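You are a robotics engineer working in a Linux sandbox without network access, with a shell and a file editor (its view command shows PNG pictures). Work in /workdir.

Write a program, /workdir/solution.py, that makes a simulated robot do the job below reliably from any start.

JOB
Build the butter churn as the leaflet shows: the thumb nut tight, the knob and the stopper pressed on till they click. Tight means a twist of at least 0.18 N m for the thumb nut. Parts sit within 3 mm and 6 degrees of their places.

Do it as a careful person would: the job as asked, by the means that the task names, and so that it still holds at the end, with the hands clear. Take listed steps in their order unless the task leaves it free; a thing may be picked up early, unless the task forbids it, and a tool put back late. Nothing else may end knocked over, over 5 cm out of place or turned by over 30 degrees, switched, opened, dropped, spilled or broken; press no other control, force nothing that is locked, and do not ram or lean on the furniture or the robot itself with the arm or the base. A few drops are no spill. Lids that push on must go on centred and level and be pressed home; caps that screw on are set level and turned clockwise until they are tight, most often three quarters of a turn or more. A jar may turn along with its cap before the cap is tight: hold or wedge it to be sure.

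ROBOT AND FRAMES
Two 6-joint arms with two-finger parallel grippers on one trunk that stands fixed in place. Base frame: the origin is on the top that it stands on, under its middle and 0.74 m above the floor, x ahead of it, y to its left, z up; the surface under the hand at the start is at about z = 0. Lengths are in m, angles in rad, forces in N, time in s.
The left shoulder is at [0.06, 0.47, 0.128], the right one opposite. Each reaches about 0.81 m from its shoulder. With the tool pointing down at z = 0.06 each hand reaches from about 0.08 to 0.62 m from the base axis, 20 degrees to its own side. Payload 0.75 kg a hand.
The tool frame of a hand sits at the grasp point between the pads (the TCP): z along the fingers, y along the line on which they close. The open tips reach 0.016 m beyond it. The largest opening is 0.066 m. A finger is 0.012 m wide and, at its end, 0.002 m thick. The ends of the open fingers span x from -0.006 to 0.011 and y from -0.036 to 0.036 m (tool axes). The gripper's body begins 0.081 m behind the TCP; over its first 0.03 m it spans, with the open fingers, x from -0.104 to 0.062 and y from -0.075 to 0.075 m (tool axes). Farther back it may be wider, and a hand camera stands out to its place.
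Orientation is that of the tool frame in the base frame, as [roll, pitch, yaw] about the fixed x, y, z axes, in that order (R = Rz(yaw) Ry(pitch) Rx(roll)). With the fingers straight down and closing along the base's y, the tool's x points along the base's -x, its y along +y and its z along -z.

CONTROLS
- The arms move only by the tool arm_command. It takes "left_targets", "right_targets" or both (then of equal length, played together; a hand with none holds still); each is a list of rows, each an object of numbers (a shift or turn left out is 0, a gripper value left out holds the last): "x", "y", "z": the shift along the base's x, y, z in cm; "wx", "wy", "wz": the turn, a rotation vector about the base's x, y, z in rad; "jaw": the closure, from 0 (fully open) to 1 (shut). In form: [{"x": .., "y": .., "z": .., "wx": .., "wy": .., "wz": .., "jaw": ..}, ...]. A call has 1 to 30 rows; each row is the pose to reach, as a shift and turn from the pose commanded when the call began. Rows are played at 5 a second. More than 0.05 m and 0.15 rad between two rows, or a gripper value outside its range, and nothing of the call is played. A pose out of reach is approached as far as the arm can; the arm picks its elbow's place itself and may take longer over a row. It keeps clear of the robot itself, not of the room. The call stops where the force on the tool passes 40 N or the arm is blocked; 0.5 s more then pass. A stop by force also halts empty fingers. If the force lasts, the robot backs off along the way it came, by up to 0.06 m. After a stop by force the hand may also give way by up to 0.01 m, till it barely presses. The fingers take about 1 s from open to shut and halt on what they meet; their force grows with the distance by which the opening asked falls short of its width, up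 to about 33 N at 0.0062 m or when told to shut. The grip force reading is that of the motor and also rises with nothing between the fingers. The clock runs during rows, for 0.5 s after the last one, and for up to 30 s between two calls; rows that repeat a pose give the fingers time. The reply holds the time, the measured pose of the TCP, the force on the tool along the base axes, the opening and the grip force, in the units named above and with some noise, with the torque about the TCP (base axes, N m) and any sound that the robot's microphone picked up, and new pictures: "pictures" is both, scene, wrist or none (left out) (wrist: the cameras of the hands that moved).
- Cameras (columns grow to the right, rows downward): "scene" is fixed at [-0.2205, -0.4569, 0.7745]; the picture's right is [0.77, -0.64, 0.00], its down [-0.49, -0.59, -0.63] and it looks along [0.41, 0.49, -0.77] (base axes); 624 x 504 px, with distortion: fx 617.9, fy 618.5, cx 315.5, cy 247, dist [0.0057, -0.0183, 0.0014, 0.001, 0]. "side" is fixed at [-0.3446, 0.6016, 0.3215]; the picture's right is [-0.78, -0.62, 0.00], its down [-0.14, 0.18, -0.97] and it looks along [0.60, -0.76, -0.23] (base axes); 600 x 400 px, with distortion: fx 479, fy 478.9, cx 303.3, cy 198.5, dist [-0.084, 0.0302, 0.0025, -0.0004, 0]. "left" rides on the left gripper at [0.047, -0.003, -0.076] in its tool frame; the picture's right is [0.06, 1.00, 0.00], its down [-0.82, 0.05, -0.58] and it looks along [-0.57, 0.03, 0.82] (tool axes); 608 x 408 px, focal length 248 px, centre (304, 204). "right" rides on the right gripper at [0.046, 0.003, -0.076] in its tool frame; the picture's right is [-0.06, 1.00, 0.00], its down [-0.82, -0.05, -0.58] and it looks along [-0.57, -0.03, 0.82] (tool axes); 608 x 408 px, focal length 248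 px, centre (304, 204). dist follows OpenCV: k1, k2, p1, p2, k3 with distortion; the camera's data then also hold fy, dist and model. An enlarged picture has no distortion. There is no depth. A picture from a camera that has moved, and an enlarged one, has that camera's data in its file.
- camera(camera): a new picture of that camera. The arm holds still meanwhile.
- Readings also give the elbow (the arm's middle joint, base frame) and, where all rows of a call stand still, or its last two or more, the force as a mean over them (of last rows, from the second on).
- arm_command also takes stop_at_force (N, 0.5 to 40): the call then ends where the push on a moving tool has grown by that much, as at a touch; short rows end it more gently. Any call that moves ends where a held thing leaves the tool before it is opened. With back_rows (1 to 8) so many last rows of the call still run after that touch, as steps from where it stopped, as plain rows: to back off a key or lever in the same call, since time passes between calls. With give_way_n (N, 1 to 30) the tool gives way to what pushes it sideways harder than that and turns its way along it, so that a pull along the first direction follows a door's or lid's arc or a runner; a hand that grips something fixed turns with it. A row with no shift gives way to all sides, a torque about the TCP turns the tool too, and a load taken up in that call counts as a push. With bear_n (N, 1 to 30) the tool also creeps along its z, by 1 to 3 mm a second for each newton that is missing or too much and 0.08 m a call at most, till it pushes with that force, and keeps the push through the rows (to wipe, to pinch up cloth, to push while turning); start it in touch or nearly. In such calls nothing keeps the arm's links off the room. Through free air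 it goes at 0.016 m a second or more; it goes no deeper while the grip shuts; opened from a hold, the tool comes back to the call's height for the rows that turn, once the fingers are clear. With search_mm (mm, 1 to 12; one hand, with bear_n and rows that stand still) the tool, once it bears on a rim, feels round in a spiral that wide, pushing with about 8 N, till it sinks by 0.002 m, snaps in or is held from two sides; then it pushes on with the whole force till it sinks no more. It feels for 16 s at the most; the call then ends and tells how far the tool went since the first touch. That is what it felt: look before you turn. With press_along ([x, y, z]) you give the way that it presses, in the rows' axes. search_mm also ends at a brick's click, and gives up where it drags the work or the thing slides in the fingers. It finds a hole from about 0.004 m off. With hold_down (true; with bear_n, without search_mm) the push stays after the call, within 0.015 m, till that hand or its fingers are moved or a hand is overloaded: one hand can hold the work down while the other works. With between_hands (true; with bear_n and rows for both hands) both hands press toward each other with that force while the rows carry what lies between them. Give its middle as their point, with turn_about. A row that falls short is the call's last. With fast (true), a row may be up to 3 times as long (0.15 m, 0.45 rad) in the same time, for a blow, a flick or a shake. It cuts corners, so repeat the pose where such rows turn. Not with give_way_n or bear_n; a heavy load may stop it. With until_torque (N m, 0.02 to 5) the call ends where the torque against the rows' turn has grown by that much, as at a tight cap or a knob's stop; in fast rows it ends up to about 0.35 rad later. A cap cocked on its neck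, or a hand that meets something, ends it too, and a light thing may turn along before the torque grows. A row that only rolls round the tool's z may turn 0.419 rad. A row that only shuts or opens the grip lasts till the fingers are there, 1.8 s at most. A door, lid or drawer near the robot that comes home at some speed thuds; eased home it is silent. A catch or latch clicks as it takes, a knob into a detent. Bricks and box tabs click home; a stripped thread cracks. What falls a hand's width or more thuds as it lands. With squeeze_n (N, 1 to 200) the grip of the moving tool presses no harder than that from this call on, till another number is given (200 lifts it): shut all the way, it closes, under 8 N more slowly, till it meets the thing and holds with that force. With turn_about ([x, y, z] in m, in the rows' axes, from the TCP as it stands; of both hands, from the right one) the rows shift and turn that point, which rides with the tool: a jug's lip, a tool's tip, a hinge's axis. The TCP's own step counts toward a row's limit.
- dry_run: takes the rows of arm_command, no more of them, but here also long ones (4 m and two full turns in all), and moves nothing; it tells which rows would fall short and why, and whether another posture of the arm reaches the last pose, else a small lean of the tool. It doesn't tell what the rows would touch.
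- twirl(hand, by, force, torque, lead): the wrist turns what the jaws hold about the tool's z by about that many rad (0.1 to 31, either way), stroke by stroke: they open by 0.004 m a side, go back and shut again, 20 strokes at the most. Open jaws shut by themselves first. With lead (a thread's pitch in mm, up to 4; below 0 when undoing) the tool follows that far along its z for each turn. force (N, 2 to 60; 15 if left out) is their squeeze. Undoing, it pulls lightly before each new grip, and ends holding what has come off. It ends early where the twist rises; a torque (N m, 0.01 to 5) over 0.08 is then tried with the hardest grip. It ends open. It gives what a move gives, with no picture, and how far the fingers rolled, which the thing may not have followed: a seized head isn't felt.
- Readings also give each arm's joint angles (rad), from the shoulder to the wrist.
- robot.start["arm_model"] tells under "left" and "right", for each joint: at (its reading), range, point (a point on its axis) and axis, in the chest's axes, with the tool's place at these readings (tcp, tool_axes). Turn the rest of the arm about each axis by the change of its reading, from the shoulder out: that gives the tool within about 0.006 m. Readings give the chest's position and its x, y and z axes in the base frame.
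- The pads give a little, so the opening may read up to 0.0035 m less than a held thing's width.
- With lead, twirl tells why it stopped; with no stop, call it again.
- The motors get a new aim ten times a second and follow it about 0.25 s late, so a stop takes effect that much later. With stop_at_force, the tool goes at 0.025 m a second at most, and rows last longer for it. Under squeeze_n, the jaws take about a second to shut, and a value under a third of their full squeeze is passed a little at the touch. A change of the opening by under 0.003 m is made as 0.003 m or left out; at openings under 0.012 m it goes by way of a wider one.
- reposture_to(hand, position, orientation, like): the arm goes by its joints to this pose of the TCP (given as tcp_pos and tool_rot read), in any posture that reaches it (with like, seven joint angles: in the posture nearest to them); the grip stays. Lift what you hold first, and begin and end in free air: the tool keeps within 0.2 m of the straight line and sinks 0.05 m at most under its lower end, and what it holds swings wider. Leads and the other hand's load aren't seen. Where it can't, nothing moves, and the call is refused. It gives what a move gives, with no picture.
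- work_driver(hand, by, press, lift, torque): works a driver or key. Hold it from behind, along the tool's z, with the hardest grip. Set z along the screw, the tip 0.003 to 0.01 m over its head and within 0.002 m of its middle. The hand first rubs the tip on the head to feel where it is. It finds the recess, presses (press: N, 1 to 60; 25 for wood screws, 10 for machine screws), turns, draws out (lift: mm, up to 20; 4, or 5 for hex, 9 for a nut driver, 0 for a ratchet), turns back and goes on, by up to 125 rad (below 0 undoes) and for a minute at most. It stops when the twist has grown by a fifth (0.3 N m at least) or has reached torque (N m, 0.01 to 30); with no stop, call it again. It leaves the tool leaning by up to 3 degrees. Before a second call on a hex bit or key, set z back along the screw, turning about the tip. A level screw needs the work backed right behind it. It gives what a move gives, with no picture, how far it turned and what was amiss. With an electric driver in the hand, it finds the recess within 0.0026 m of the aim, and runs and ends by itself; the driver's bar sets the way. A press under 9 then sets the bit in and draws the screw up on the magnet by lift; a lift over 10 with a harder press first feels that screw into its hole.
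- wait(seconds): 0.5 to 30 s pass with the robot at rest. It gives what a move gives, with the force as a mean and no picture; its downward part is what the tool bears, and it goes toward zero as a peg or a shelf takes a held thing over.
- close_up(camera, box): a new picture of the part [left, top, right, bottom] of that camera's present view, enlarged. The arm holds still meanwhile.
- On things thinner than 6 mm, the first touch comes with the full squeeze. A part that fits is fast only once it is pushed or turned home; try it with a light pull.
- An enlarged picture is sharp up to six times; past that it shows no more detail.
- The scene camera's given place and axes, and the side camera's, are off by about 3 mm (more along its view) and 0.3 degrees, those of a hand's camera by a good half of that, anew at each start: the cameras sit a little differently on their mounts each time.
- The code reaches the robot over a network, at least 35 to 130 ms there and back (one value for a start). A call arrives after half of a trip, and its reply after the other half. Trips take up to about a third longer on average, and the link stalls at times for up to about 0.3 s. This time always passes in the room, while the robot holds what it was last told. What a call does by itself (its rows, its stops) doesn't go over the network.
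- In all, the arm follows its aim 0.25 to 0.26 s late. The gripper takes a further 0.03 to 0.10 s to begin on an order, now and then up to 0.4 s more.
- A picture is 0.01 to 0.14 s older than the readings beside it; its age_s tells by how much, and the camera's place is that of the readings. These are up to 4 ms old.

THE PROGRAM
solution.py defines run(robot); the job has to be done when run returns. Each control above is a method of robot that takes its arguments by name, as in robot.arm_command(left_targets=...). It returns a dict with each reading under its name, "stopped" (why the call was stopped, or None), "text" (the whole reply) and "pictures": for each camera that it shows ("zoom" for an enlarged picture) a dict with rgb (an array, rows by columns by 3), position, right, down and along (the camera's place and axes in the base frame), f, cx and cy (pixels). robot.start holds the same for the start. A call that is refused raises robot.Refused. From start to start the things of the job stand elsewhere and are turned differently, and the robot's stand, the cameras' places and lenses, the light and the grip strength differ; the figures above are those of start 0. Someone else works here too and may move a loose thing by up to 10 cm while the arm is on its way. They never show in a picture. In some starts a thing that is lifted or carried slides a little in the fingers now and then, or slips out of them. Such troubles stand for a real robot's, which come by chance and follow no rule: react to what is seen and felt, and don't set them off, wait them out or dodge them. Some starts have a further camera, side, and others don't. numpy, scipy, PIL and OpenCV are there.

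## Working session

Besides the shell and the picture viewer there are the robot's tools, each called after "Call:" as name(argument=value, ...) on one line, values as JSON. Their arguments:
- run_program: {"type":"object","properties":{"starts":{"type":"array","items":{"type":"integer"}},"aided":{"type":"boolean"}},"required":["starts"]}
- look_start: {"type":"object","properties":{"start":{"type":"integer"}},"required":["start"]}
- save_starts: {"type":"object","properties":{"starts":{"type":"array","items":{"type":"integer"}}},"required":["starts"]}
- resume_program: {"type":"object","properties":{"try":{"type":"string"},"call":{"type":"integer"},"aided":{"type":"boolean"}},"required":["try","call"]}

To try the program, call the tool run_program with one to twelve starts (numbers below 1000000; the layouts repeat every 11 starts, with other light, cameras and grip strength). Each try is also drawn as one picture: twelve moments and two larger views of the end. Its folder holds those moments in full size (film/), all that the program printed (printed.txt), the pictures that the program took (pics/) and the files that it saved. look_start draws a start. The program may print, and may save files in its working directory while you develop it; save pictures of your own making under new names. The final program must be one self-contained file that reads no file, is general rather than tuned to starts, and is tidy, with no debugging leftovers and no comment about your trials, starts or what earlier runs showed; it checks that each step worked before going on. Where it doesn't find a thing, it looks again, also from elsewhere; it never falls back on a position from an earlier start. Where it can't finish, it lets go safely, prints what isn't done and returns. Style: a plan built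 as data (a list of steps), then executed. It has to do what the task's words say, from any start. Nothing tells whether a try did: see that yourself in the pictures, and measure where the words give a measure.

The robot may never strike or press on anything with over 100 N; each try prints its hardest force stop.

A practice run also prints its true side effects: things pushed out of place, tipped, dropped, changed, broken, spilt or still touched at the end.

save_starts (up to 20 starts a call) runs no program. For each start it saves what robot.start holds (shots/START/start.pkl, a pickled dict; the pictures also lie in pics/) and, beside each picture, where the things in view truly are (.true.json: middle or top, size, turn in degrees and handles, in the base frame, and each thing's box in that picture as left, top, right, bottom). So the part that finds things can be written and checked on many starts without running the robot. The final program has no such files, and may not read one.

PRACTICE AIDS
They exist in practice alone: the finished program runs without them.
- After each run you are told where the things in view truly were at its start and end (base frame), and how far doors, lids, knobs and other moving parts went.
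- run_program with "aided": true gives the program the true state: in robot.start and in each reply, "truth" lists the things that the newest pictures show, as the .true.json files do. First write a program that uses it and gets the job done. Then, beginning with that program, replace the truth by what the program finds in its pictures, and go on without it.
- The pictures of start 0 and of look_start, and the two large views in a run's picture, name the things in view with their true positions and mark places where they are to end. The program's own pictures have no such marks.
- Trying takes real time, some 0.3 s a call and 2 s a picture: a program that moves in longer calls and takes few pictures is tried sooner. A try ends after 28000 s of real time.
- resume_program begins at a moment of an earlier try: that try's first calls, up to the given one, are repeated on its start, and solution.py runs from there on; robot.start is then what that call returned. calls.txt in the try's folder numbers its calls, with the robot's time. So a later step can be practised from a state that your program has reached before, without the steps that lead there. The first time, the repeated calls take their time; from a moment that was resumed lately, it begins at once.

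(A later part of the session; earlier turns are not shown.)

Call:
run_program(starts=[1100,1101,1102,1103,1104,1105,1106,1107,1108,1109,1110,1111], aided=true)

```text
start 1100: the program ran to its end; ended at 677 s after 1048 calls; force stops 0; side effects: none; picture: runs/029_start1100/film.png
truly, at the start (base frame, m): churn pot middle [0.19, -0.031, 0.058], turned -92.0 degrees; churn shaft middle [0.261, -0.317, 0.081], turned -91.0 degrees; wooden dasher middle [0.243, 0.229, 0.016], turned -92.0 degrees; blue spacer middle [0.263, -0.207, 0.011], turned -91.0 degrees; wooden dasher middle [0.227, 0.133, 0.016], turned -92.0 degrees; churn lid middle [0.105, 0.211, 0.018], turned -92.0 degrees; white bush middle [0.207, -0.261, 0.014], turned -91.0 degrees; red crank middle [0.08, -0.255, 0.016], turned -91.0 degrees; steel washer middle [0.139, -0.322, 0.016], turned -91.0 degrees; green stopper middle [0.136, 0.113, 0.016], turned -92.0 degrees; thumb nut middle [0.142, -0.255, 0.012], turned -91.0 degrees; black knob middle [0.148, -0.198, 0.021], turned -91.0 degrees; churn leaflet middle [0.449, -0.028, 0.133], turned -96.0 degrees; dasher tray middle [0.159, 0.184, 0.007], turned -92.0 degrees; shaft tray middle [0.172, -0.261, 0.011], turned -91.0 degrees
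truly, at the end (base frame, m): churn pot middle [0.202, -0.029, 0.058], turned -93.0 degrees; churn shaft middle [0.202, -0.03, 0.097], turned -116.0 degrees; wooden dasher middle [0.202, -0.029, 0.055], turned -56.0 degrees; blue spacer middle [0.202, -0.029, 0.074], turned -26.0 degrees; wooden dasher middle [0.202, -0.029, 0.093], turned -56.0 degrees; churn lid middle [0.201, -0.029, 0.122], turned 7.0 degrees; white bush middle [0.202, -0.03, 0.134], turned -91.0 degrees; red crank middle [0.08, -0.255, 0.016], turned -91.0 degrees; steel washer middle [0.139, -0.322, 0.016], turned -91.0 degrees; green stopper middle [0.123, 0.114, 0.016], turned -117.0 degrees; thumb nut middle [0.142, -0.255, 0.012], turned -91.0 degrees; black knob middle [0.148, -0.199, 0.021], turned -91.0 degrees; shaft tray middle [0.172, -0.261, 0.011], turned -91.0 degrees; dasher tray middle [0.159, 0.184, 0.007], turned -92.0 degrees; napkin middle [0.315, 0.443, 0.02], its own corners [[0.324, 0.457, 0.001], [0.218, 0.387, 0.003], [0.215, 0.483, 0.008], [0.319, 0.418, 0.054]], 19% lying open; churn leaflet middle [0.449, -0.028, 0.133], turned -96.0 degrees
SLIDE right [187. -28. 116.] [16.  0.  0.]
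DROP upper dasher 193 from [232. 102. 134.] to ([0.228, 0.118, 0.016], 0)
SETBACK upper dasher #193: let fall
DROP lid 266 from [197.  99. 215.] to ([0.195, 0.093, 0.034], 8)
SETBACK lid #266: let fall
MISSING ['stopper']
SETBACK stopper #509: the stopper isn't found
MISSING ['stopper']
SETBACK stopper #643: the stopper isn't found
MISSING ['stopper']
SETBACK stopper #776: the stopper isn't found
MISSING ['stopper']
SETBACK stopper #911: the stopper isn't found
MISSING ['stopper']
SETBACK stopper #1044: the stopper isn't found
Not done: stopper, crank, washer, nut, knob (the stopper isn't found).
end #1048 t 676.9

start 1101: the program ran to its end; ended at 224 s after 216 calls; force stops 0; side effects: none; picture: runs/029_start1101/film.png
truly, at the start (base frame, m): churn pot middle [0.19, -0.036, 0.058], turned -80.0 degrees; churn shaft middle [0.26, -0.311, 0.081], turned -88.0 degrees; wooden dasher middle [0.249, 0.24, 0.016], turned -86.0 degrees; blue spacer middle [0.257, -0.201, 0.011], turned -88.0 degrees; wooden dasher middle [0.243, 0.143, 0.016], turned -86.0 degrees; churn lid middle [0.114, 0.208, 0.018], turned -86.0 degrees; white bush middle [0.204, -0.258, 0.014], turned -88.0 degrees; red crank middle [0.077, -0.257, 0.016], turned -88.0 degrees; steel washer middle [0.139, -0.322, 0.016], turned -88.0 degrees; green stopper middle [0.155, 0.113, 0.016], turned -86.0 degrees; thumb nut middle [0.139, -0.255, 0.012], turned -88.0 degrees; black knob middle [0.142, -0.198, 0.021], turned -88.0 degrees; churn leaflet middle [0.474, -0.049, 0.133], turned -86.0 degrees; dasher tray middle [0.17, 0.186, 0.007], turned -86.0 degrees; shaft tray middle [0.169, -0.259, 0.011], turned -88.0 degrees
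truly, at the end (base frame, m): churn pot middle [0.204, -0.038, 0.058], turned -80.0 degrees; churn shaft middle [0.204, -0.038, 0.097], turned -61.0 degrees; wooden dasher middle [0.204, -0.038, 0.055], turned -61.0 degrees; blue spacer middle [0.375, -0.197, 0.007], turned -165.0 degrees; wooden dasher middle [0.243, 0.143, 0.016], turned -86.0 degrees; churn lid middle [0.114, 0.208, 0.018], turned -86.0 degrees; white bush middle [0.204, -0.258, 0.014], turned -88.0 degrees; red crank middle [0.077, -0.257, 0.016], turned -88.0 degrees; steel washer middle [0.138, -0.322, 0.016], turned -88.0 degrees; green stopper middle [0.155, 0.113, 0.016], turned -86.0 degrees; thumb nut middle [0.139, -0.255, 0.012], turned -88.0 degrees; black knob middle [0.142, -0.198, 0.021], turned -88.0 degrees; shaft tray middle [0.169, -0.259, 0.011], turned -88.0 degrees; dasher tray middle [0.17, 0.186, 0.007], turned -86.0 degrees; napkin middle [0.315, 0.443, 0.02], its own corners [[0.324, 0.457, 0.001], [0.218, 0.387, 0.003], [0.215, 0.483, 0.008], [0.319, 0.418, 0.054]], 19% lying open; churn leaflet middle [0.474, -0.049, 0.133], turned -86.0 degrees
LEANING NUT
SLIDE right [185. -35. 116.] [18.  0.  0.]
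DROP spacer 156 from [261. -75. 183.] to ([0.375, -0.197, 0.007], 0)
SETBACK spacer #156: let fall
SETBACK spacer #172: the spacer isn't seen on the churn
SETBACK spacer #185: the spacer isn't seen on the churn
SETBACK spacer #209: no pose of the right hand suits the spacer
SETBACK spacer #212: no pose of the right hand suits the spacer
Not done: spacer, upper dasher, lid, bush, stopper, crank, washer, nut, knob (no pose of the right hand suits the spacer).
end #216 t 224.4

start 1102: the program ran to its end; ended at 368 s after 322 calls; force stops 0; side effects: none; picture: runs/029_start1102/film.png
truly, at the start (base frame, m): churn pot middle [0.201, -0.04, 0.058], turned -78.0 degrees; churn shaft middle [0.276, -0.305, 0.081], turned -90.0 degrees; wooden dasher middle [0.254, 0.222, 0.016], turned -95.0 degrees; blue spacer middle [0.277, -0.195, 0.011], turned -90.0 degrees; wooden dasher middle [0.233, 0.128, 0.016], turned -95.0 degrees; churn lid middle [0.115, 0.212, 0.018], turned -95.0 degrees; white bush middle [0.222, -0.249, 0.014], turned -90.0 degrees; red crank middle [0.095, -0.244, 0.016], turned -90.0 degrees; steel washer middle [0.154, -0.311, 0.016], turned -90.0 degrees; green stopper middle [0.141, 0.112, 0.016], turned -95.0 degrees; thumb nut middle [0.157, -0.244, 0.012], turned -90.0 degrees; black knob middle [0.162, -0.187, 0.021], turned -90.0 degrees; churn leaflet middle [0.459, -0.035, 0.133], turned -86.0 degrees; dasher tray middle [0.168, 0.182, 0.007], turned -95.0 degrees; shaft tray middle [0.187, -0.249, 0.011], turned -90.0 degrees
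truly, at the end (base frame, m): churn pot middle [0.201, -0.04, 0.058], turned -78.0 degrees; churn shaft middle [0.201, -0.04, 0.097], turned -58.0 degrees; wooden dasher middle [0.201, -0.04, 0.055], turned -58.0 degrees; blue spacer middle [0.201, -0.041, 0.074], turned -30.0 degrees; wooden dasher middle [0.32, 0.168, 0.022], turned -1.0 degrees; churn lid middle [0.115, 0.212, 0.018], turned -95.0 degrees; white bush middle [0.221, -0.25, 0.014], turned -90.0 degrees; red crank middle [0.094, -0.244, 0.016], turned -90.0 degrees; steel washer middle [0.154, -0.311, 0.016], turned -90.0 degrees; green stopper middle [0.141, 0.112, 0.016], turned -95.0 degrees; thumb nut middle [0.156, -0.244, 0.012], turned -90.0 degrees; black knob middle [0.162, -0.187, 0.021], turned -90.0 degrees; shaft tray middle [0.186, -0.249, 0.011], turned -90.0 degrees; dasher tray middle [0.168, 0.182, 0.007], turned -95.0 degrees; napkin middle [0.315, 0.443, 0.02], its own corners [[0.324, 0.457, 0.001], [0.218, 0.387, 0.003], [0.215, 0.483, 0.008], [0.319, 0.418, 0.054]], 19% lying open; churn leaflet middle [0.459, -0.035, 0.133], turned -86.0 degrees
LEANING NUT
DROP upper dasher 190 from [240.  34. 201.] to ([0.32, 0.168, 0.022], 18)
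SETBACK upper dasher #190: let fall
SETBACK upper dasher #205: the upper dasher isn't seen on the churn
SETBACK upper dasher #218: the upper dasher isn't seen on the churn
MISSING ['upper dasher']
SETBACK upper dasher #268: the upper dasher isn't found
MISSING ['upper dasher']
SETBACK upper dasher #318: the upper dasher isn't found
Not done: upper dasher, lid, bush, stopper, crank, washer, nut, knob (the upper dasher isn't found).
end #322 t 367.7

start 1103: the program ran to its end; ended at 1064 s after 764 calls; force stops 0; side effects: none; picture: runs/029_start1103/film.png
truly, at the start (base frame, m): churn pot middle [0.17, -0.044, 0.058], turned -74.0 degrees; churn shaft middle [0.255, -0.327, 0.081], turned -95.0 degrees; wooden dasher middle [0.243, 0.233, 0.016], turned -91.0 degrees; blue spacer middle [0.265, -0.218, 0.011], turned -95.0 degrees; wooden dasher middle [0.229, 0.137, 0.016], turned -91.0 degrees; churn lid middle [0.106, 0.212, 0.018], turned -91.0 degrees; white bush middle [0.205, -0.268, 0.014], turned -95.0 degrees; red crank middle [0.079, -0.252, 0.016], turned -95.0 degrees; green stopper middle [0.139, 0.114, 0.016], turned -91.0 degrees; thumb nut middle [0.141, -0.257, 0.012], turned -95.0 degrees; black knob middle [0.151, -0.2, 0.021], turned -95.0 degrees; napkin middle [0.315, 0.443, 0.02], its own corners [[0.324, 0.457, 0.001], [0.218, 0.387, 0.003], [0.215, 0.483, 0.008], [0.319, 0.418, 0.054]], 19% lying open; shaft tray middle [0.17, -0.264, 0.011], turned -95.0 degrees; spice box middle [0.306, 0.397, -0.165], turned -90.0 degrees; dasher tray middle [0.16, 0.186, 0.007], turned -91.0 degrees
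truly, at the end (base frame, m): churn pot middle [0.206, -0.046, 0.058], turned -77.0 degrees; churn shaft middle [0.207, -0.047, 0.097], turned -108.0 degrees; wooden dasher middle [0.206, -0.047, 0.055], turned 5.0 degrees; blue spacer middle [0.207, -0.047, 0.074], turned 164.0 degrees; wooden dasher middle [0.207, -0.047, 0.093], turned -49.0 degrees; churn lid middle [0.207, -0.047, 0.122], turned -14.0 degrees; white bush middle [0.208, -0.047, 0.134], turned -90.0 degrees; red crank middle [0.229, -0.063, 0.156], turned -36.0 degrees; green stopper middle [0.183, 0.047, 0.012], turned -174.0 degrees; thumb nut middle [0.209, -0.048, 0.167], turned -130.0 degrees; black knob middle [0.254, -0.08, 0.17], turned -98.0 degrees; shaft tray middle [0.17, -0.265, 0.011], turned -95.0 degrees; dasher tray middle [0.16, 0.186, 0.007], turned -91.0 degrees; napkin middle [0.315, 0.443, 0.02], its own corners [[0.324, 0.457, 0.001], [0.218, 0.387, 0.003], [0.215, 0.483, 0.008], [0.319, 0.418, 0.054]], 19% lying open; churn leaflet middle [0.481, -0.033, 0.133], turned -83.0 degrees; spice box middle [0.306, 0.397, -0.165], turned -90.0 degrees
LEANING NUT
SLIDE right [165. -39. 116.] [38.  0.  0.]
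DROP spacer 165 from [ 276. -159.  125.] to ([0.255, -0.259, 0.011], 0)
SETBACK spacer #165: let fall
DROP lid 278 from [146. 140. 120.] to ([0.123, 0.174, 0.018], 0)
SETBACK lid #278: let fall
DROP bush 366 from [ 233. -246.  123.] to ([0.219, -0.269, 0.014], 0)
SETBACK bush #366: let fall
DROP stopper 450 from [157.  72. 149.] to ([0.183, 0.047, 0.012], 90)
SKIP stopper
end #764 t 1063.6

start 1104: the program ran to its end; ended at 525 s after 661 calls; force stops 0; side effects: none; picture: runs/029_start1104/film.png
truly, at the start (base frame, m): churn pot middle [0.196, -0.047, 0.058], turned -100.0 degrees; churn shaft middle [0.256, -0.321, 0.081], turned -92.0 degrees; wooden dasher middle [0.257, 0.24, 0.016], turned -89.0 degrees; blue spacer middle [0.26, -0.211, 0.011], turned -92.0 degrees; wooden dasher middle [0.246, 0.144, 0.016], turned -89.0 degrees; churn lid middle [0.12, 0.215, 0.018], turned -89.0 degrees; white bush middle [0.203, -0.264, 0.014], turned -92.0 degrees; red crank middle [0.076, -0.255, 0.016], turned -92.0 degrees; steel washer middle [0.134, -0.323, 0.016], turned -92.0 degrees; green stopper middle [0.157, 0.119, 0.016], turned -89.0 degrees; thumb nut middle [0.138, -0.257, 0.012], turned -92.0 degrees; black knob middle [0.146, -0.2, 0.021], turned -92.0 degrees; napkin middle [0.315, 0.443, 0.02], its own corners [[0.324, 0.457, 0.001], [0.218, 0.387, 0.003], [0.215, 0.483, 0.008], [0.319, 0.418, 0.054]], 19% lying open; shaft tray middle [0.168, -0.263, 0.011], turned -92.0 degrees; churn leaflet middle [0.48, -0.058, 0.133], turned -88.0 degrees; dasher tray middle [0.176, 0.191, 0.007], turned -89.0 degrees
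truly, at the end (base frame, m): churn pot middle [0.196, -0.048, 0.058], turned -100.0 degrees; churn shaft middle [0.196, -0.048, 0.097], turned -115.0 degrees; wooden dasher middle [0.196, -0.048, 0.055], turned -55.0 degrees; blue spacer middle [0.197, -0.048, 0.074], turned -33.0 degrees; wooden dasher middle [0.196, -0.049, 0.093], turned 5.0 degrees; churn lid middle [0.199, 0.077, 0.029], turned -52.0 degrees; white bush middle [0.203, -0.264, 0.014], turned -92.0 degrees; red crank middle [0.076, -0.255, 0.016], turned -92.0 degrees; steel washer middle [0.134, -0.324, 0.016], turned -92.0 degrees; green stopper middle [0.163, 0.114, 0.017], turned -93.0 degrees; thumb nut middle [0.138, -0.257, 0.012], turned -92.0 degrees; black knob middle [0.145, -0.2, 0.021], turned -92.0 degrees; shaft tray middle [0.168, -0.263, 0.011], turned -92.0 degrees; dasher tray middle [0.176, 0.191, 0.007], turned -89.0 degrees; napkin middle [0.315, 0.443, 0.02], its own corners [[0.324, 0.457, 0.001], [0.218, 0.387, 0.003], [0.215, 0.483, 0.008], [0.319, 0.418, 0.054]], 19% lying open; churn leaflet middle [0.48, -0.058, 0.133], turned -88.0 degrees
DROP lid 222 from [186.  93. 194.] to ([0.199, 0.077, 0.029], 19)
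SETBACK lid #222: let fall
MISSING ['lid', 'stopper']
SETBACK lid #332: the lid isn't found
MISSING ['lid', 'stopper']
SETBACK lid #441: the lid isn't found
MISSING ['lid', 'stopper']
SETBACK lid #549: the lid isn't found
MISSING ['lid', 'stopper']
SETBACK lid #657: the lid isn't found
Not done: lid, bush, stopper, crank, washer, nut, knob (the lid isn't found).
end #661 t 525.2

start 1105: the program ran to its end; ended at 342 s after 270 calls; force stops 0; side effects: none; picture: runs/029_start1105/film.png
truly, at the start (base frame, m): churn pot middle [0.202, -0.045, 0.058], turned -81.0 degrees; churn shaft middle [0.275, -0.311, 0.081], turned -92.0 degrees; wooden dasher middle [0.255, 0.23, 0.016], turned -90.0 degrees; blue spacer middle [0.28, -0.201, 0.011], turned -92.0 degrees; wooden dasher middle [0.243, 0.134, 0.016], turned -90.0 degrees; churn lid middle [0.118, 0.207, 0.018], turned -90.0 degrees; white bush middle [0.223, -0.254, 0.014], turned -92.0 degrees; red crank middle [0.096, -0.245, 0.016], turned -92.0 degrees; steel washer middle [0.153, -0.314, 0.016], turned -92.0 degrees; green stopper middle [0.153, 0.11, 0.016], turned -90.0 degrees; thumb nut middle [0.158, -0.247, 0.012], turned -92.0 degrees; black knob middle [0.165, -0.19, 0.021], turned -92.0 degrees; churn leaflet middle [0.453, -0.022, 0.133], turned -93.0 degrees; shaft tray middle [0.188, -0.253, 0.011], turned -92.0 degrees; dasher tray middle [0.173, 0.182, 0.007], turned -90.0 degrees
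truly, at the end (base frame, m): churn pot middle [0.202, -0.045, 0.058], turned -81.0 degrees; churn shaft middle [0.202, -0.045, 0.097], turned -56.0 degrees; wooden dasher middle [0.202, -0.045, 0.055], turned -56.0 degrees; blue spacer middle [0.203, -0.045, 0.074], turned -18.0 degrees; wooden dasher middle [0.24, 0.046, 0.02], turned -28.0 degrees; churn lid middle [0.118, 0.207, 0.018], turned -90.0 degrees; white bush middle [0.222, -0.255, 0.014], turned -92.0 degrees; red crank middle [0.095, -0.245, 0.016], turned -92.0 degrees; steel washer middle [0.153, -0.314, 0.016], turned -92.0 degrees; green stopper middle [0.153, 0.11, 0.016], turned -90.0 degrees; thumb nut middle [0.157, -0.247, 0.012], turned -92.0 degrees; black knob middle [0.165, -0.19, 0.021], turned -92.0 degrees; shaft tray middle [0.187, -0.253, 0.011], turned -92.0 degrees; dasher tray middle [0.173, 0.182, 0.007], turned -90.0 degrees; napkin middle [0.315, 0.443, 0.02], its own corners [[0.324, 0.457, 0.001], [0.218, 0.387, 0.003], [0.215, 0.483, 0.008], [0.319, 0.418, 0.054]], 19% lying open; churn leaflet middle [0.453, -0.022, 0.133], turned -93.0 degrees
DROP upper dasher 200 from [241.  43. 189.] to ([0.24, 0.046, 0.02], 14)
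SETBACK upper dasher #200: let fall
SETBACK upper dasher #232: the upper dasher is no longer under the hand
SETBACK upper dasher #243: the upper dasher is no longer under the hand
SETBACK upper dasher #254: the upper dasher is no longer under the hand
SETBACK upper dasher #265: the upper dasher is no longer under the hand
Not done: upper dasher, lid, bush, stopper, crank, washer, nut, knob (the upper dasher is no longer under the hand).
end #270 t 341.6

start 1106: the program ran to its end; ended at 683 s after 707 calls; force stops 0; side effects: none; picture: runs/029_start1106/film.png
truly, at the start (base frame, m): churn pot middle [0.195, -0.045, 0.058], turned -70.0 degrees; churn shaft middle [0.26, -0.314, 0.081], turned -89.0 degrees; wooden dasher middle [0.242, 0.242, 0.016], turned -89.0 degrees; blue spacer middle [0.257, -0.204, 0.011], turned -89.0 degrees; wooden dasher middle [0.232, 0.145, 0.016], turned -89.0 degrees; churn lid middle [0.106, 0.216, 0.018], turned -89.0 degrees; white bush middle [0.204, -0.261, 0.014], turned -89.0 degrees; red crank middle [0.076, -0.26, 0.016], turned -89.0 degrees; steel washer middle [0.138, -0.324, 0.016], turned -89.0 degrees; green stopper middle [0.142, 0.12, 0.016], turned -89.0 degrees; thumb nut middle [0.138, -0.257, 0.012], turned -89.0 degrees; black knob middle [0.142, -0.2, 0.021], turned -89.0 degrees; napkin middle [0.315, 0.443, 0.02], its own corners [[0.324, 0.457, 0.001], [0.218, 0.387, 0.003], [0.215, 0.483, 0.008], [0.319, 0.418, 0.054]], 19% lying open; shaft tray middle [0.169, -0.262, 0.011], turned -89.0 degrees; churn leaflet middle [0.464, -0.069, 0.133], turned -99.0 degrees; dasher tray middle [0.161, 0.192, 0.007], turned -89.0 degrees
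truly, at the end (base frame, m): churn pot middle [0.194, -0.043, 0.058], turned -71.0 degrees; churn shaft middle [0.194, -0.044, 0.097], turned -119.0 degrees; wooden dasher middle [0.194, -0.043, 0.055], turned -59.0 degrees; wooden dasher middle [0.194, -0.043, 0.093], turned -59.0 degrees; churn lid middle [0.193, -0.044, 0.122], turned 28.0 degrees; white bush middle [0.193, -0.044, 0.134], turned -91.0 degrees; red crank middle [0.076, -0.26, 0.016], turned -89.0 degrees; steel washer middle [0.138, -0.325, 0.016], turned -89.0 degrees; green stopper middle [0.209, 0.008, 0.136], turned -69.0 degrees; thumb nut middle [0.138, -0.258, 0.012], turned -89.0 degrees; black knob middle [0.142, -0.2, 0.021], turned -89.0 degrees; shaft tray middle [0.168, -0.262, 0.011], turned -89.0 degrees; dasher tray middle [0.161, 0.194, 0.007], turned -89.0 degrees; napkin middle [0.315, 0.443, 0.02], its own corners [[0.324, 0.457, 0.001], [0.218, 0.387, 0.003], [0.215, 0.483, 0.008], [0.319, 0.418, 0.054]], 19% lying open; churn leaflet middle [0.464, -0.069, 0.133], turned -99.0 degrees
LEANING NUT
DROP spacer 145 from [ 267. -165.  117.] to ([0.264, -0.184, 0.011], 0)
SETBACK spacer #145: let fall
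DROP upper dasher 227 from [247.  34. 184.] to ([0.234, 0.053, 0.012], 0)
SETBACK upper dasher #227: let fall
DROP stopper 426 from [235.   3. 200.] to ([0.209, 0.008, 0.136], 0)
SETBACK stopper #426: let fall
SETBACK stopper #439: the stopper isn't seen on the churn
SETBACK stopper #450: the stopper isn't seen on the churn
MISSING ['stopper']
SETBACK stopper #577: the stopper isn't found
MISSING ['stopper']
SETBACK stopper #703: the stopper isn't found
Not done: stopper, crank, washer, nut, knob (the stopper isn't found).
end #707 t 683.1

start 1107: the program ran to its end; ended at 237 s after 213 calls; force stops 0; side effects: none; picture: runs/029_start1107/film.png
truly, at the start (base frame, m): churn pot middle [0.202, -0.053, 0.058], turned -84.0 degrees; churn shaft middle [0.257, -0.328, 0.081], turned -93.0 degrees; wooden dasher middle [0.255, 0.23, 0.016], turned -90.0 degrees; blue spacer middle [0.262, -0.218, 0.011], turned -93.0 degrees; wooden dasher middle [0.243, 0.134, 0.016], turned -90.0 degrees; churn lid middle [0.118, 0.207, 0.018], turned -90.0 degrees; white bush middle [0.205, -0.27, 0.014], turned -93.0 degrees; red crank middle [0.078, -0.26, 0.016], turned -93.0 degrees; steel washer middle [0.135, -0.329, 0.016], turned -93.0 degrees; green stopper middle [0.153, 0.11, 0.016], turned -90.0 degrees; thumb nut middle [0.14, -0.262, 0.012], turned -93.0 degrees; black knob middle [0.148, -0.205, 0.021], turned -93.0 degrees; churn leaflet middle [0.457, -0.077, 0.133], turned -90.0 degrees; dasher tray middle [0.173, 0.182, 0.007], turned -90.0 degrees; shaft tray middle [0.17, -0.269, 0.011], turned -93.0 degrees
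truly, at the end (base frame, m): churn pot middle [0.214, -0.057, 0.058], turned -81.0 degrees; churn shaft middle [0.215, -0.057, 0.097], turned -121.0 degrees; wooden dasher middle [0.271, 0.188, 0.023], turned -36.0 degrees; blue spacer middle [0.262, -0.218, 0.011], turned -93.0 degrees; wooden dasher middle [0.245, 0.145, 0.016], turned -71.0 degrees; churn lid middle [0.118, 0.207, 0.018], turned -90.0 degrees; white bush middle [0.204, -0.271, 0.014], turned -93.0 degrees; red crank middle [0.078, -0.26, 0.016], turned -93.0 degrees; steel washer middle [0.134, -0.329, 0.016], turned -93.0 degrees; green stopper middle [0.153, 0.11, 0.016], turned -90.0 degrees; thumb nut middle [0.14, -0.262, 0.012], turned -93.0 degrees; black knob middle [0.148, -0.206, 0.021], turned -93.0 degrees; shaft tray middle [0.169, -0.269, 0.011], turned -93.0 degrees; dasher tray middle [0.173, 0.182, 0.007], turned -90.0 degrees; napkin middle [0.315, 0.443, 0.02], its own corners [[0.324, 0.457, 0.001], [0.218, 0.387, 0.003], [0.215, 0.483, 0.008], [0.319, 0.418, 0.054]], 19% lying open; churn leaflet middle [0.457, -0.077, 0.133], turned -90.0 degrees
SLIDE right [187. -42. 116.] [16.  0.  0.]
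DROP lower dasher 103 from [231.   6. 215.] to ([0.271, 0.188, 0.023], 13)
SETBACK lower dasher #103: let fall
SETBACK lower dasher #118: the lower dasher isn't seen on the churn
SETBACK lower dasher #131: the lower dasher isn't seen on the churn
SETBACK lower dasher #170: the lower dasher isn't found
SETBACK lower dasher #209: the lower dasher isn't found
Not done: lower dasher, spacer, upper dasher, lid, bush, stopper, crank, washer, nut, knob (the lower dasher isn't found).
end #213 t 236.9

start 1108: the program ran to its end; ended at 141 s after 108 calls; force stops 0; side effects: none; picture: runs/029_start1108/film.png
truly, at the start (base frame, m): churn pot middle [0.17, -0.037, 0.058], turned -115.0 degrees; churn shaft middle [0.262, -0.311, 0.081], turned -92.0 degrees; wooden dasher middle [0.238, 0.238, 0.016], turned -90.0 degrees; blue spacer middle [0.265, -0.201, 0.011], turned -92.0 degrees; wooden dasher middle [0.226, 0.142, 0.016], turned -90.0 degrees; churn lid middle [0.101, 0.215, 0.018], turned -90.0 degrees; white bush middle [0.208, -0.255, 0.014], turned -92.0 degrees; red crank middle [0.082, -0.246, 0.016], turned -92.0 degrees; steel washer middle [0.139, -0.315, 0.016], turned -92.0 degrees; green stopper middle [0.136, 0.118, 0.016], turned -90.0 degrees; thumb nut middle [0.144, -0.248, 0.012], turned -92.0 degrees; black knob middle [0.15, -0.191, 0.021], turned -92.0 degrees; churn leaflet middle [0.451, -0.037, 0.133], turned -84.0 degrees; shaft tray middle [0.173, -0.254, 0.011], turned -92.0 degrees; dasher tray middle [0.156, 0.19, 0.007], turned -90.0 degrees
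truly, at the end (base frame, m): churn pot middle [0.204, -0.039, 0.058], turned -114.0 degrees; churn shaft middle [0.204, -0.039, 0.097], turned -61.0 degrees; wooden dasher middle [0.307, 0.09, 0.014], turned 103.0 degrees; blue spacer middle [0.264, -0.202, 0.011], turned -92.0 degrees; wooden dasher middle [0.226, 0.142, 0.016], turned -90.0 degrees; churn lid middle [0.101, 0.215, 0.018], turned -90.0 degrees; white bush middle [0.207, -0.255, 0.014], turned -92.0 degrees; red crank middle [0.081, -0.247, 0.016], turned -92.0 degrees; steel washer middle [0.138, -0.315, 0.016], turned -92.0 degrees; green stopper middle [0.136, 0.118, 0.016], turned -90.0 degrees; thumb nut middle [0.143, -0.248, 0.012], turned -92.0 degrees; black knob middle [0.15, -0.191, 0.021], turned -92.0 degrees; shaft tray middle [0.173, -0.254, 0.011], turned -92.0 degrees; dasher tray middle [0.156, 0.19, 0.007], turned -90.0 degrees; napkin middle [0.315, 0.443, 0.02], its own corners [[0.324, 0.457, 0.001], [0.218, 0.387, 0.003], [0.215, 0.483, 0.008], [0.319, 0.418, 0.054]], 19% lying open; churn leaflet middle [0.451, -0.037, 0.133], turned -84.0 degrees
SLIDE right [166. -34. 116.] [37.  0.  0.]
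DROP lower dasher 106 from [235.  24. 216.] to ([0.307, 0.09, 0.014], 175)
SKIP lower dasher
Not done: lower dasher, spacer, upper dasher, lid, bush, stopper, crank, washer, nut, knob (lower dasher).
end #108 t 141.3

start 1109: the program ran to its end; ended at 744 s after 574 calls; force stops 2, the hardest at 44 N; side effects: none; picture: runs/029_start1109/film.png
truly, at the start (base frame, m): churn pot middle [0.198, -0.051, 0.058], turned -91.0 degrees; churn shaft middle [0.263, -0.306, 0.081], turned -88.0 degrees; wooden dasher middle [0.256, 0.233, 0.016], turned -92.0 degrees; blue spacer middle [0.26, -0.196, 0.011], turned -88.0 degrees; wooden dasher middle [0.24, 0.137, 0.016], turned -92.0 degrees; churn lid middle [0.118, 0.215, 0.018], turned -92.0 degrees; white bush middle [0.206, -0.252, 0.014], turned -88.0 degrees; red crank middle [0.079, -0.252, 0.016], turned -88.0 degrees; steel washer middle [0.141, -0.316, 0.016], turned -88.0 degrees; green stopper middle [0.149, 0.117, 0.016], turned -92.0 degrees; thumb nut middle [0.141, -0.249, 0.012], turned -88.0 degrees; black knob middle [0.145, -0.192, 0.021], turned -88.0 degrees; churn leaflet middle [0.484, -0.052, 0.133], turned -95.0 degrees; dasher tray middle [0.172, 0.188, 0.007], turned -92.0 degrees; shaft tray middle [0.171, -0.253, 0.011], turned -88.0 degrees
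truly, at the end (base frame, m): churn pot middle [0.199, -0.054, 0.058], turned -92.0 degrees; churn shaft middle [0.199, -0.054, 0.097], turned -66.0 degrees; wooden dasher middle [0.199, -0.054, 0.055], turned 54.0 degrees; wooden dasher middle [0.199, -0.054, 0.093], turned -65.0 degrees; churn lid middle [0.199, -0.054, 0.122], turned 8.0 degrees; white bush middle [0.199, -0.054, 0.134], turned -94.0 degrees; red crank middle [0.21, -0.079, 0.155], turned -66.0 degrees; steel washer middle [0.199, -0.055, 0.159], turned -20.0 degrees; green stopper middle [0.233, -0.049, 0.126], turned -48.0 degrees; thumb nut middle [0.155, -0.185, 0.012], turned -113.0 degrees; black knob middle [0.129, -0.182, 0.021], turned -46.0 degrees; shaft tray middle [0.179, -0.243, 0.011], turned -88.0 degrees; dasher tray middle [0.172, 0.188, 0.007], turned -92.0 degrees; napkin middle [0.315, 0.443, 0.02], its own corners [[0.324, 0.457, 0.001], [0.218, 0.387, 0.003], [0.215, 0.483, 0.008], [0.319, 0.418, 0.054]], 19% lying open; churn leaflet middle [0.484, -0.052, 0.133], turned -95.0 degrees
LEANING NUT
DROP lower dasher 102 from [278. 182. 101.] to ([0.264, 0.215, 0.016], 0)
SETBACK lower dasher #102: let fall
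DROP washer 481 from [ 194. -266.  148.] to ([0.175, -0.269, 0.006], 0)
SETBACK washer #481: let fall
DROP nut 562 from [ 210. -158.  200.] to ([0.155, -0.185, 0.012], 180)
SKIP nut
SETBACK knob #563: no pose of the right hand suits the knob
SETBACK knob #565: no pose of the right hand suits the knob
SETBACK knob #567: no pose of the right hand suits the knob
SETBACK knob #569: no pose of the right hand suits the knob
SETBACK knob #571: no pose of the right hand suits the knob
Not done: knob (no pose of the right hand suits the knob).
end #574 t 743.5

start 1110: the program ran to its end; ended at 535 s after 441 calls; force stops 0; side effects: none; picture: runs/029_start1110/film.png
truly, at the start (base frame, m): churn pot middle [0.185, -0.053, 0.058], turned -92.0 degrees; churn shaft middle [0.273, -0.304, 0.081], turned -89.0 degrees; wooden dasher middle [0.248, 0.23, 0.016], turned -91.0 degrees; blue spacer middle [0.271, -0.194, 0.011], turned -89.0 degrees; wooden dasher middle [0.234, 0.134, 0.016], turned -91.0 degrees; churn lid middle [0.11, 0.21, 0.018], turned -91.0 degrees; white bush middle [0.217, -0.25, 0.014], turned -89.0 degrees; red crank middle [0.089, -0.248, 0.016], turned -89.0 degrees; steel washer middle [0.151, -0.313, 0.016], turned -89.0 degrees; green stopper middle [0.143, 0.112, 0.016], turned -91.0 degrees; thumb nut middle [0.151, -0.246, 0.012], turned -89.0 degrees; black knob middle [0.155, -0.189, 0.021], turned -89.0 degrees; churn leaflet middle [0.453, -0.044, 0.133], turned -94.0 degrees; dasher tray middle [0.165, 0.184, 0.007], turned -91.0 degrees; shaft tray middle [0.182, -0.25, 0.011], turned -89.0 degrees
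truly, at the end (base frame, m): churn pot middle [0.196, -0.057, 0.058], turned -87.0 degrees; churn shaft middle [0.196, -0.057, 0.097], turned -60.0 degrees; wooden dasher middle [0.196, -0.057, 0.055], turned -60.0 degrees; blue spacer middle [0.196, -0.057, 0.074], turned -9.0 degrees; wooden dasher middle [0.196, -0.058, 0.093], turned -60.0 degrees; churn lid middle [0.195, -0.058, 0.122], turned 15.0 degrees; white bush middle [0.196, -0.058, 0.134], turned -89.0 degrees; red crank middle [0.133, -0.126, 0.012], turned -8.0 degrees; steel washer middle [0.151, -0.313, 0.016], turned -89.0 degrees; green stopper middle [0.229, -0.049, 0.126], turned -48.0 degrees; thumb nut middle [0.151, -0.246, 0.012], turned -89.0 degrees; black knob middle [0.161, -0.206, 0.021], turned -97.0 degrees; shaft tray middle [0.182, -0.25, 0.011], turned -89.0 degrees; dasher tray middle [0.165, 0.184, 0.007], turned -91.0 degrees; napkin middle [0.315, 0.443, 0.02], its own corners [[0.324, 0.457, 0.001], [0.218, 0.387, 0.003], [0.215, 0.483, 0.008], [0.319, 0.418, 0.054]], 19% lying open; churn leaflet middle [0.453, -0.044, 0.133], turned -94.0 degrees
LEANING NUT
SLIDE right [189. -56. 116.] [14.  0.  0.]
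DROP crank 398 from [ 153. -115.  192.] to ([0.133, -0.126, 0.012], 0)
SETBACK crank #398: let fall
SETBACK crank #412: the crank isn't seen on the churn
SETBACK crank #424: the crank isn't seen on the churn
SETBACK crank #434: no pose of the right hand suits the crank
SETBACK crank #437: no pose of the right hand suits the crank
Not done: crank, washer, nut, knob (no pose of the right hand suits the crank).
end #441 t 534.7

start 1111: the program ran to its end; ended at 774 s after 608 calls; force stops 0; side effects: churn plug on the floor; picture: runs/029_start1111/film.png
truly, at the start (base frame, m): churn pot middle [0.19, -0.031, 0.058], turned -92.0 degrees; churn shaft middle [0.261, -0.317, 0.081], turned -91.0 degrees; wooden dasher middle [0.243, 0.229, 0.016], turned -92.0 degrees; blue spacer middle [0.263, -0.207, 0.011], turned -91.0 degrees; wooden dasher middle [0.227, 0.133, 0.016], turned -92.0 degrees; churn lid middle [0.105, 0.211, 0.018], turned -92.0 degrees; white bush middle [0.207, -0.261, 0.014], turned -91.0 degrees; red crank middle [0.08, -0.255, 0.016], turned -91.0 degrees; steel washer middle [0.139, -0.322, 0.016], turned -91.0 degrees; green stopper middle [0.136, 0.113, 0.016], turned -92.0 degrees; thumb nut middle [0.142, -0.255, 0.012], turned -91.0 degrees; black knob middle [0.148, -0.198, 0.021], turned -91.0 degrees; churn leaflet middle [0.449, -0.028, 0.133], turned -96.0 degrees; dasher tray middle [0.159, 0.184, 0.007], turned -92.0 degrees; shaft tray middle [0.172, -0.261, 0.011], turned -91.0 degrees
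truly, at the end (base frame, m): churn pot middle [0.204, -0.028, 0.058], turned -97.0 degrees; churn shaft middle [0.204, -0.028, 0.097], turned -117.0 degrees; wooden dasher middle [0.204, -0.027, 0.055], turned -57.0 degrees; blue spacer middle [0.204, -0.027, 0.074], turned -23.0 degrees; wooden dasher middle [0.204, -0.027, 0.093], turned -57.0 degrees; churn lid middle [0.204, -0.027, 0.122], turned 29.0 degrees; white bush middle [0.204, -0.027, 0.134], turned -88.0 degrees; red crank middle [0.219, -0.05, 0.155], turned -57.0 degrees; steel washer middle [0.205, -0.028, 0.159], turned 116.0 degrees; green stopper middle [-0.537, 0.038, -0.728], turned 6.0 degrees; thumb nut middle [0.294, -0.264, 0.014], turned 153.0 degrees; black knob middle [0.147, -0.199, 0.021], turned -91.0 degrees; shaft tray middle [0.171, -0.261, 0.011], turned -91.0 degrees; dasher tray middle [0.159, 0.184, 0.007], turned -92.0 degrees; napkin middle [0.315, 0.443, 0.02], its own corners [[0.324, 0.457, 0.001], [0.218, 0.387, 0.003], [0.215, 0.483, 0.008], [0.319, 0.418, 0.054]], 19% lying open; churn leaflet middle [0.449, -0.028, 0.133], turned -96.0 degrees
SLIDE right [185. -30. 116.] [18.  0.  0.]
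DROP stopper 365 from [186.  50. 165.] to ([-0.537, 0.038, -0.728], 90)
SKIP stopper
DROP washer 432 from [ 238. -122.  192.] to ([0.24, -0.224, 0.006], 180)
SETBACK washer #432: let fall
DROP nut 520 from [219. -47. 231.] to ([0.294, -0.264, 0.014], 20)
SETBACK nut #520: let fall
SETBACK nut #541: the nut isn't seen on the shaft
SETBACK nut #560: the nut isn't seen on the shaft
SETBACK nut #578: the nut isn't seen on the shaft
SETBACK nut #595: the nut isn't seen on the shaft
Not done: nut, knob (the nut isn't seen on the shaft).
end #608 t 774.2
```

```bash
cd /workdir; cp -r src /tmp/src_029
grep -n "STOPPED\|^==\|DROP" runs/029_start1109/debug.txt | tail -14 | cut -c1-170; awk '/DROP washer/,/held washer/' runs/029_start1109/debug.txt | cut -c1-140 | head -40; echo; awk '/DROP upper/,0' runs/029_start1105/debug.txt | cut -c1-140 | head -22
```

```text
454:== crank #419 t 567.7 offsets [-0.   0.1  0.   3.8 -3.5 -0.5]
496:== washer #460 t 616.6 offsets [ 0.   0.1 -0.1  3.8 -3.5 -0.5]
512:DROP washer 481 from [ 194. -266.  148.] to ([0.175, -0.269, 0.006], 0)
514:== washer #483 t 639.7 offsets [ 0.   0.1 -0.1  3.8 -3.5 -0.6]
515:== survey right #484
529:   #505 STOPPED stopped in row 2 (right hand): the force on the tool passed its limit at 40 N (the readings are from after the stop); the commanded pose is now the me
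536:   #512 STOPPED stopped in row 2 (right hand): the force on the tool passed its limit at 44 N (the readings are from after the stop); the commanded pose is now the me
576:== nut #541 t 710.4 offsets [ 0.   0.  -0.1  3.8 -3.4 -0.6]
593:DROP nut 562 from [ 210. -158.  200.] to ([0.155, -0.185, 0.012], 180)
595:== knob #562 t 733.2 offsets [-0.  -0.1  0.   3.8 -3.5 -0.5]
597:== knob #564 t 734.5 offsets [-0.  -0.1  0.   3.8 -3.5 -0.5]
599:== knob #566 t 736.0 offsets [-0.  -0.1  0.   3.8 -3.5 -0.5]
601:== knob #568 t 737.5 offsets [-0.  -0.1  0.   3.8 -3.5 -0.5]
603:== knob #570 t 739.0 offsets [-0.  -0.1  0.   3.8 -3.5 -0.5]
DROP washer 481 from [ 194. -266.  148.] to ([0.175, -0.269, 0.006], 0)
SETBACK washer #481: let fall
== washer #483 t 639.7 offsets [ 0.   0.1 -0.1  3.8 -3.5 -0.6]
== survey right #484
     #488 nut s4 0.71/257 d [-0.2  0.3  4.1] err [7 5 1] tilt 0/2.5
     #489 knob s4 0.71/274 d [-0.3 -0.5  1.5] err [6 5 2] tilt 0/0.1
     #490 washer s4 0.72/478 d [  2.5  -1.1 -11.1] err [ 7  6 -1] tilt 0/0.3
     #495 washer s20 0.74/476 d [ 1.  -0.3 -0.5] err [ 8  6 -1] tilt 0/0.4
     #495 washer s2 0.73/476 d [ 0.  0. -0.] err [ 8  6 -1] tilt 0/0.5
    trim [ 0.2 -0.6] -> [ 0.2 -0.6] in 0
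     #497 washer s5 0.78/469 d [-0.1  0.4  0.3] err [8 6 0] tilt 0/0.1
   align tol 2.5 miss [ 0.2 -0.5] above -0.6 rot [ 0.1  0.1 -0.1]
    dip 3.9 -> 0.0 dq [-1  1 -1  2  2  0]
    dip 3.9 -> 0.0 dq [-1  3 -3  0  3  3]
    trim [2.  1.6] -> [ 0.8 -0.6] in 3
     #504 washer s5 0.83/470 d [0.8 2.1 0.2] err [9 6 1] tilt 0/0.1
   align tol 1.2 miss [1.5 1.3] above 3.7 rot [-0.8  0.1  0.7]
   #505 STOPPED stopped in row 2 (right hand): the force on the tool passed its limit at 40 N (the readings are from after the stop); the co
    dip 3.7 -> 0.0 dq [ 0  0  0 -1  2  2]
    dip 3.6 -> -0.2 dq [-1  1 -1  0  3  1]
    trim [1.8 1.7] -> [ 0.8 -0.5] in 3
     #510 washer s5 0.83/469 d [0.5 2.  0. ] err [8 6 0] tilt 0/0.1
   align tol 1.2 miss [1.4 1.2] above 3.8 rot [-1.   0.1  1.2]
    dip 3.8 -> -0.1 dq [-1  0  0 -2  1  0]
   #512 STOPPED stopped in row 2 (right hand): the force on the tool passed its limit at 44 N (the readings are from after the stop); the co
    dip 3.9 -> 0.3 dq [-1  3 -1  1  3  0]
    trim [1.4 1.5] -> [ 0.3 -0.3] in 2
     #515 washer s5 0.80/470 d [ 0.3  0.3 -0.1] err [9 6 0] tilt 0/0.1
   align tol 1.2 miss [1.1 0. ] above 4.1 rot [-1.4  0.2  1.4]
     #518 held washer s2 0.39/394 NO d [-2.   1.8 -0.3] err [ 8  6 -1] tilt 1/0.3

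DROP upper dasher 200 from [241.  43. 189.] to ([0.24, 0.046, 0.02], 14)
SETBACK upper dasher #200: let fall
== upper dasher #202 t 262.5 offsets [-0.   0.4 -0.3 -1.6 -3.  -0.2]
== survey left #203
     #207 lid s4 0.73/679 d [ 0.1 -0.2 -2.8] err [14  3 -1] tilt 0/0.2 yaw -1
     #208 stopper s4 0.84/338 d [ 0.5 -0.4 -1.8] err [13  2 -2] tilt 0/0.4
     #212 upper dasher s4 0.11/630 NO d [-1.7  2.1  1.7] err [166 380  -1] tilt 14/1.0 yaw -21
     #216 upper dasher s4 0.12/900 NO d [1.1 1.8 0.1] err [125  15  -3] tilt 14/1.8 yaw 28
     #223 upper dasher s4 0.43/898 d [ 0.7  0.4 -1. ] err [13  4  0] tilt 14/13.0 yaw -1
     #228 upper dasher s20 0.26/898 NO d [-0.2 -3.6  4.2] err [14  3  3] tilt 14/0.9 yaw -1
     #228 upper dasher s8 0.27/873 d [-0.2 -3.   3.5] err [14  4  3] tilt 14/1.6 yaw -1
     #228 upper dasher s2 0.27/882 d [-0.  -0.4  1.7] err [14  4  4] tilt 14/0.6 yaw -1
    dip -3.8 -> -4.1 dq [-1 -9  1  2 -2 -5]
    trim [-1.3 -1.9] -> [0.2 0.2] in 1
     #232 upper dasher s5 0.25/786 NO d [ 0.2 -0.4  0. ] err [14  3  4] tilt 14/1.1 yaw -1
SETBACK upper dasher #232: the upper dasher is no longer under the hand
== upper dasher #235 t 302.2 offsets [-0.   0.4 -0.3 -1.6 -3.  -0.2]
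     #241 upper dasher s20 0.26/896 NO d [ 0.7  0.6 -0.9] err [14  4  3] tilt 14/1.7 yaw -0
     #241 upper dasher s8 0.28/900 d [ 0.9  1.3 -3. ] err [15  4  1] tilt 14/2.2 yaw 1
     #241 upper dasher s2 0.47/872 d [ 0.6  0.7 -1.8] err [14  3 -1] tilt 14/13.0 yaw -1
    trim [-0.2  1.2] -> [-0.2  1.2] in 0
     #243 upper dasher s5 0.24/872 NO d [-0.1 -0.5 -0.5] err [16  5 -2] tilt 14/1.5 yaw 1
```

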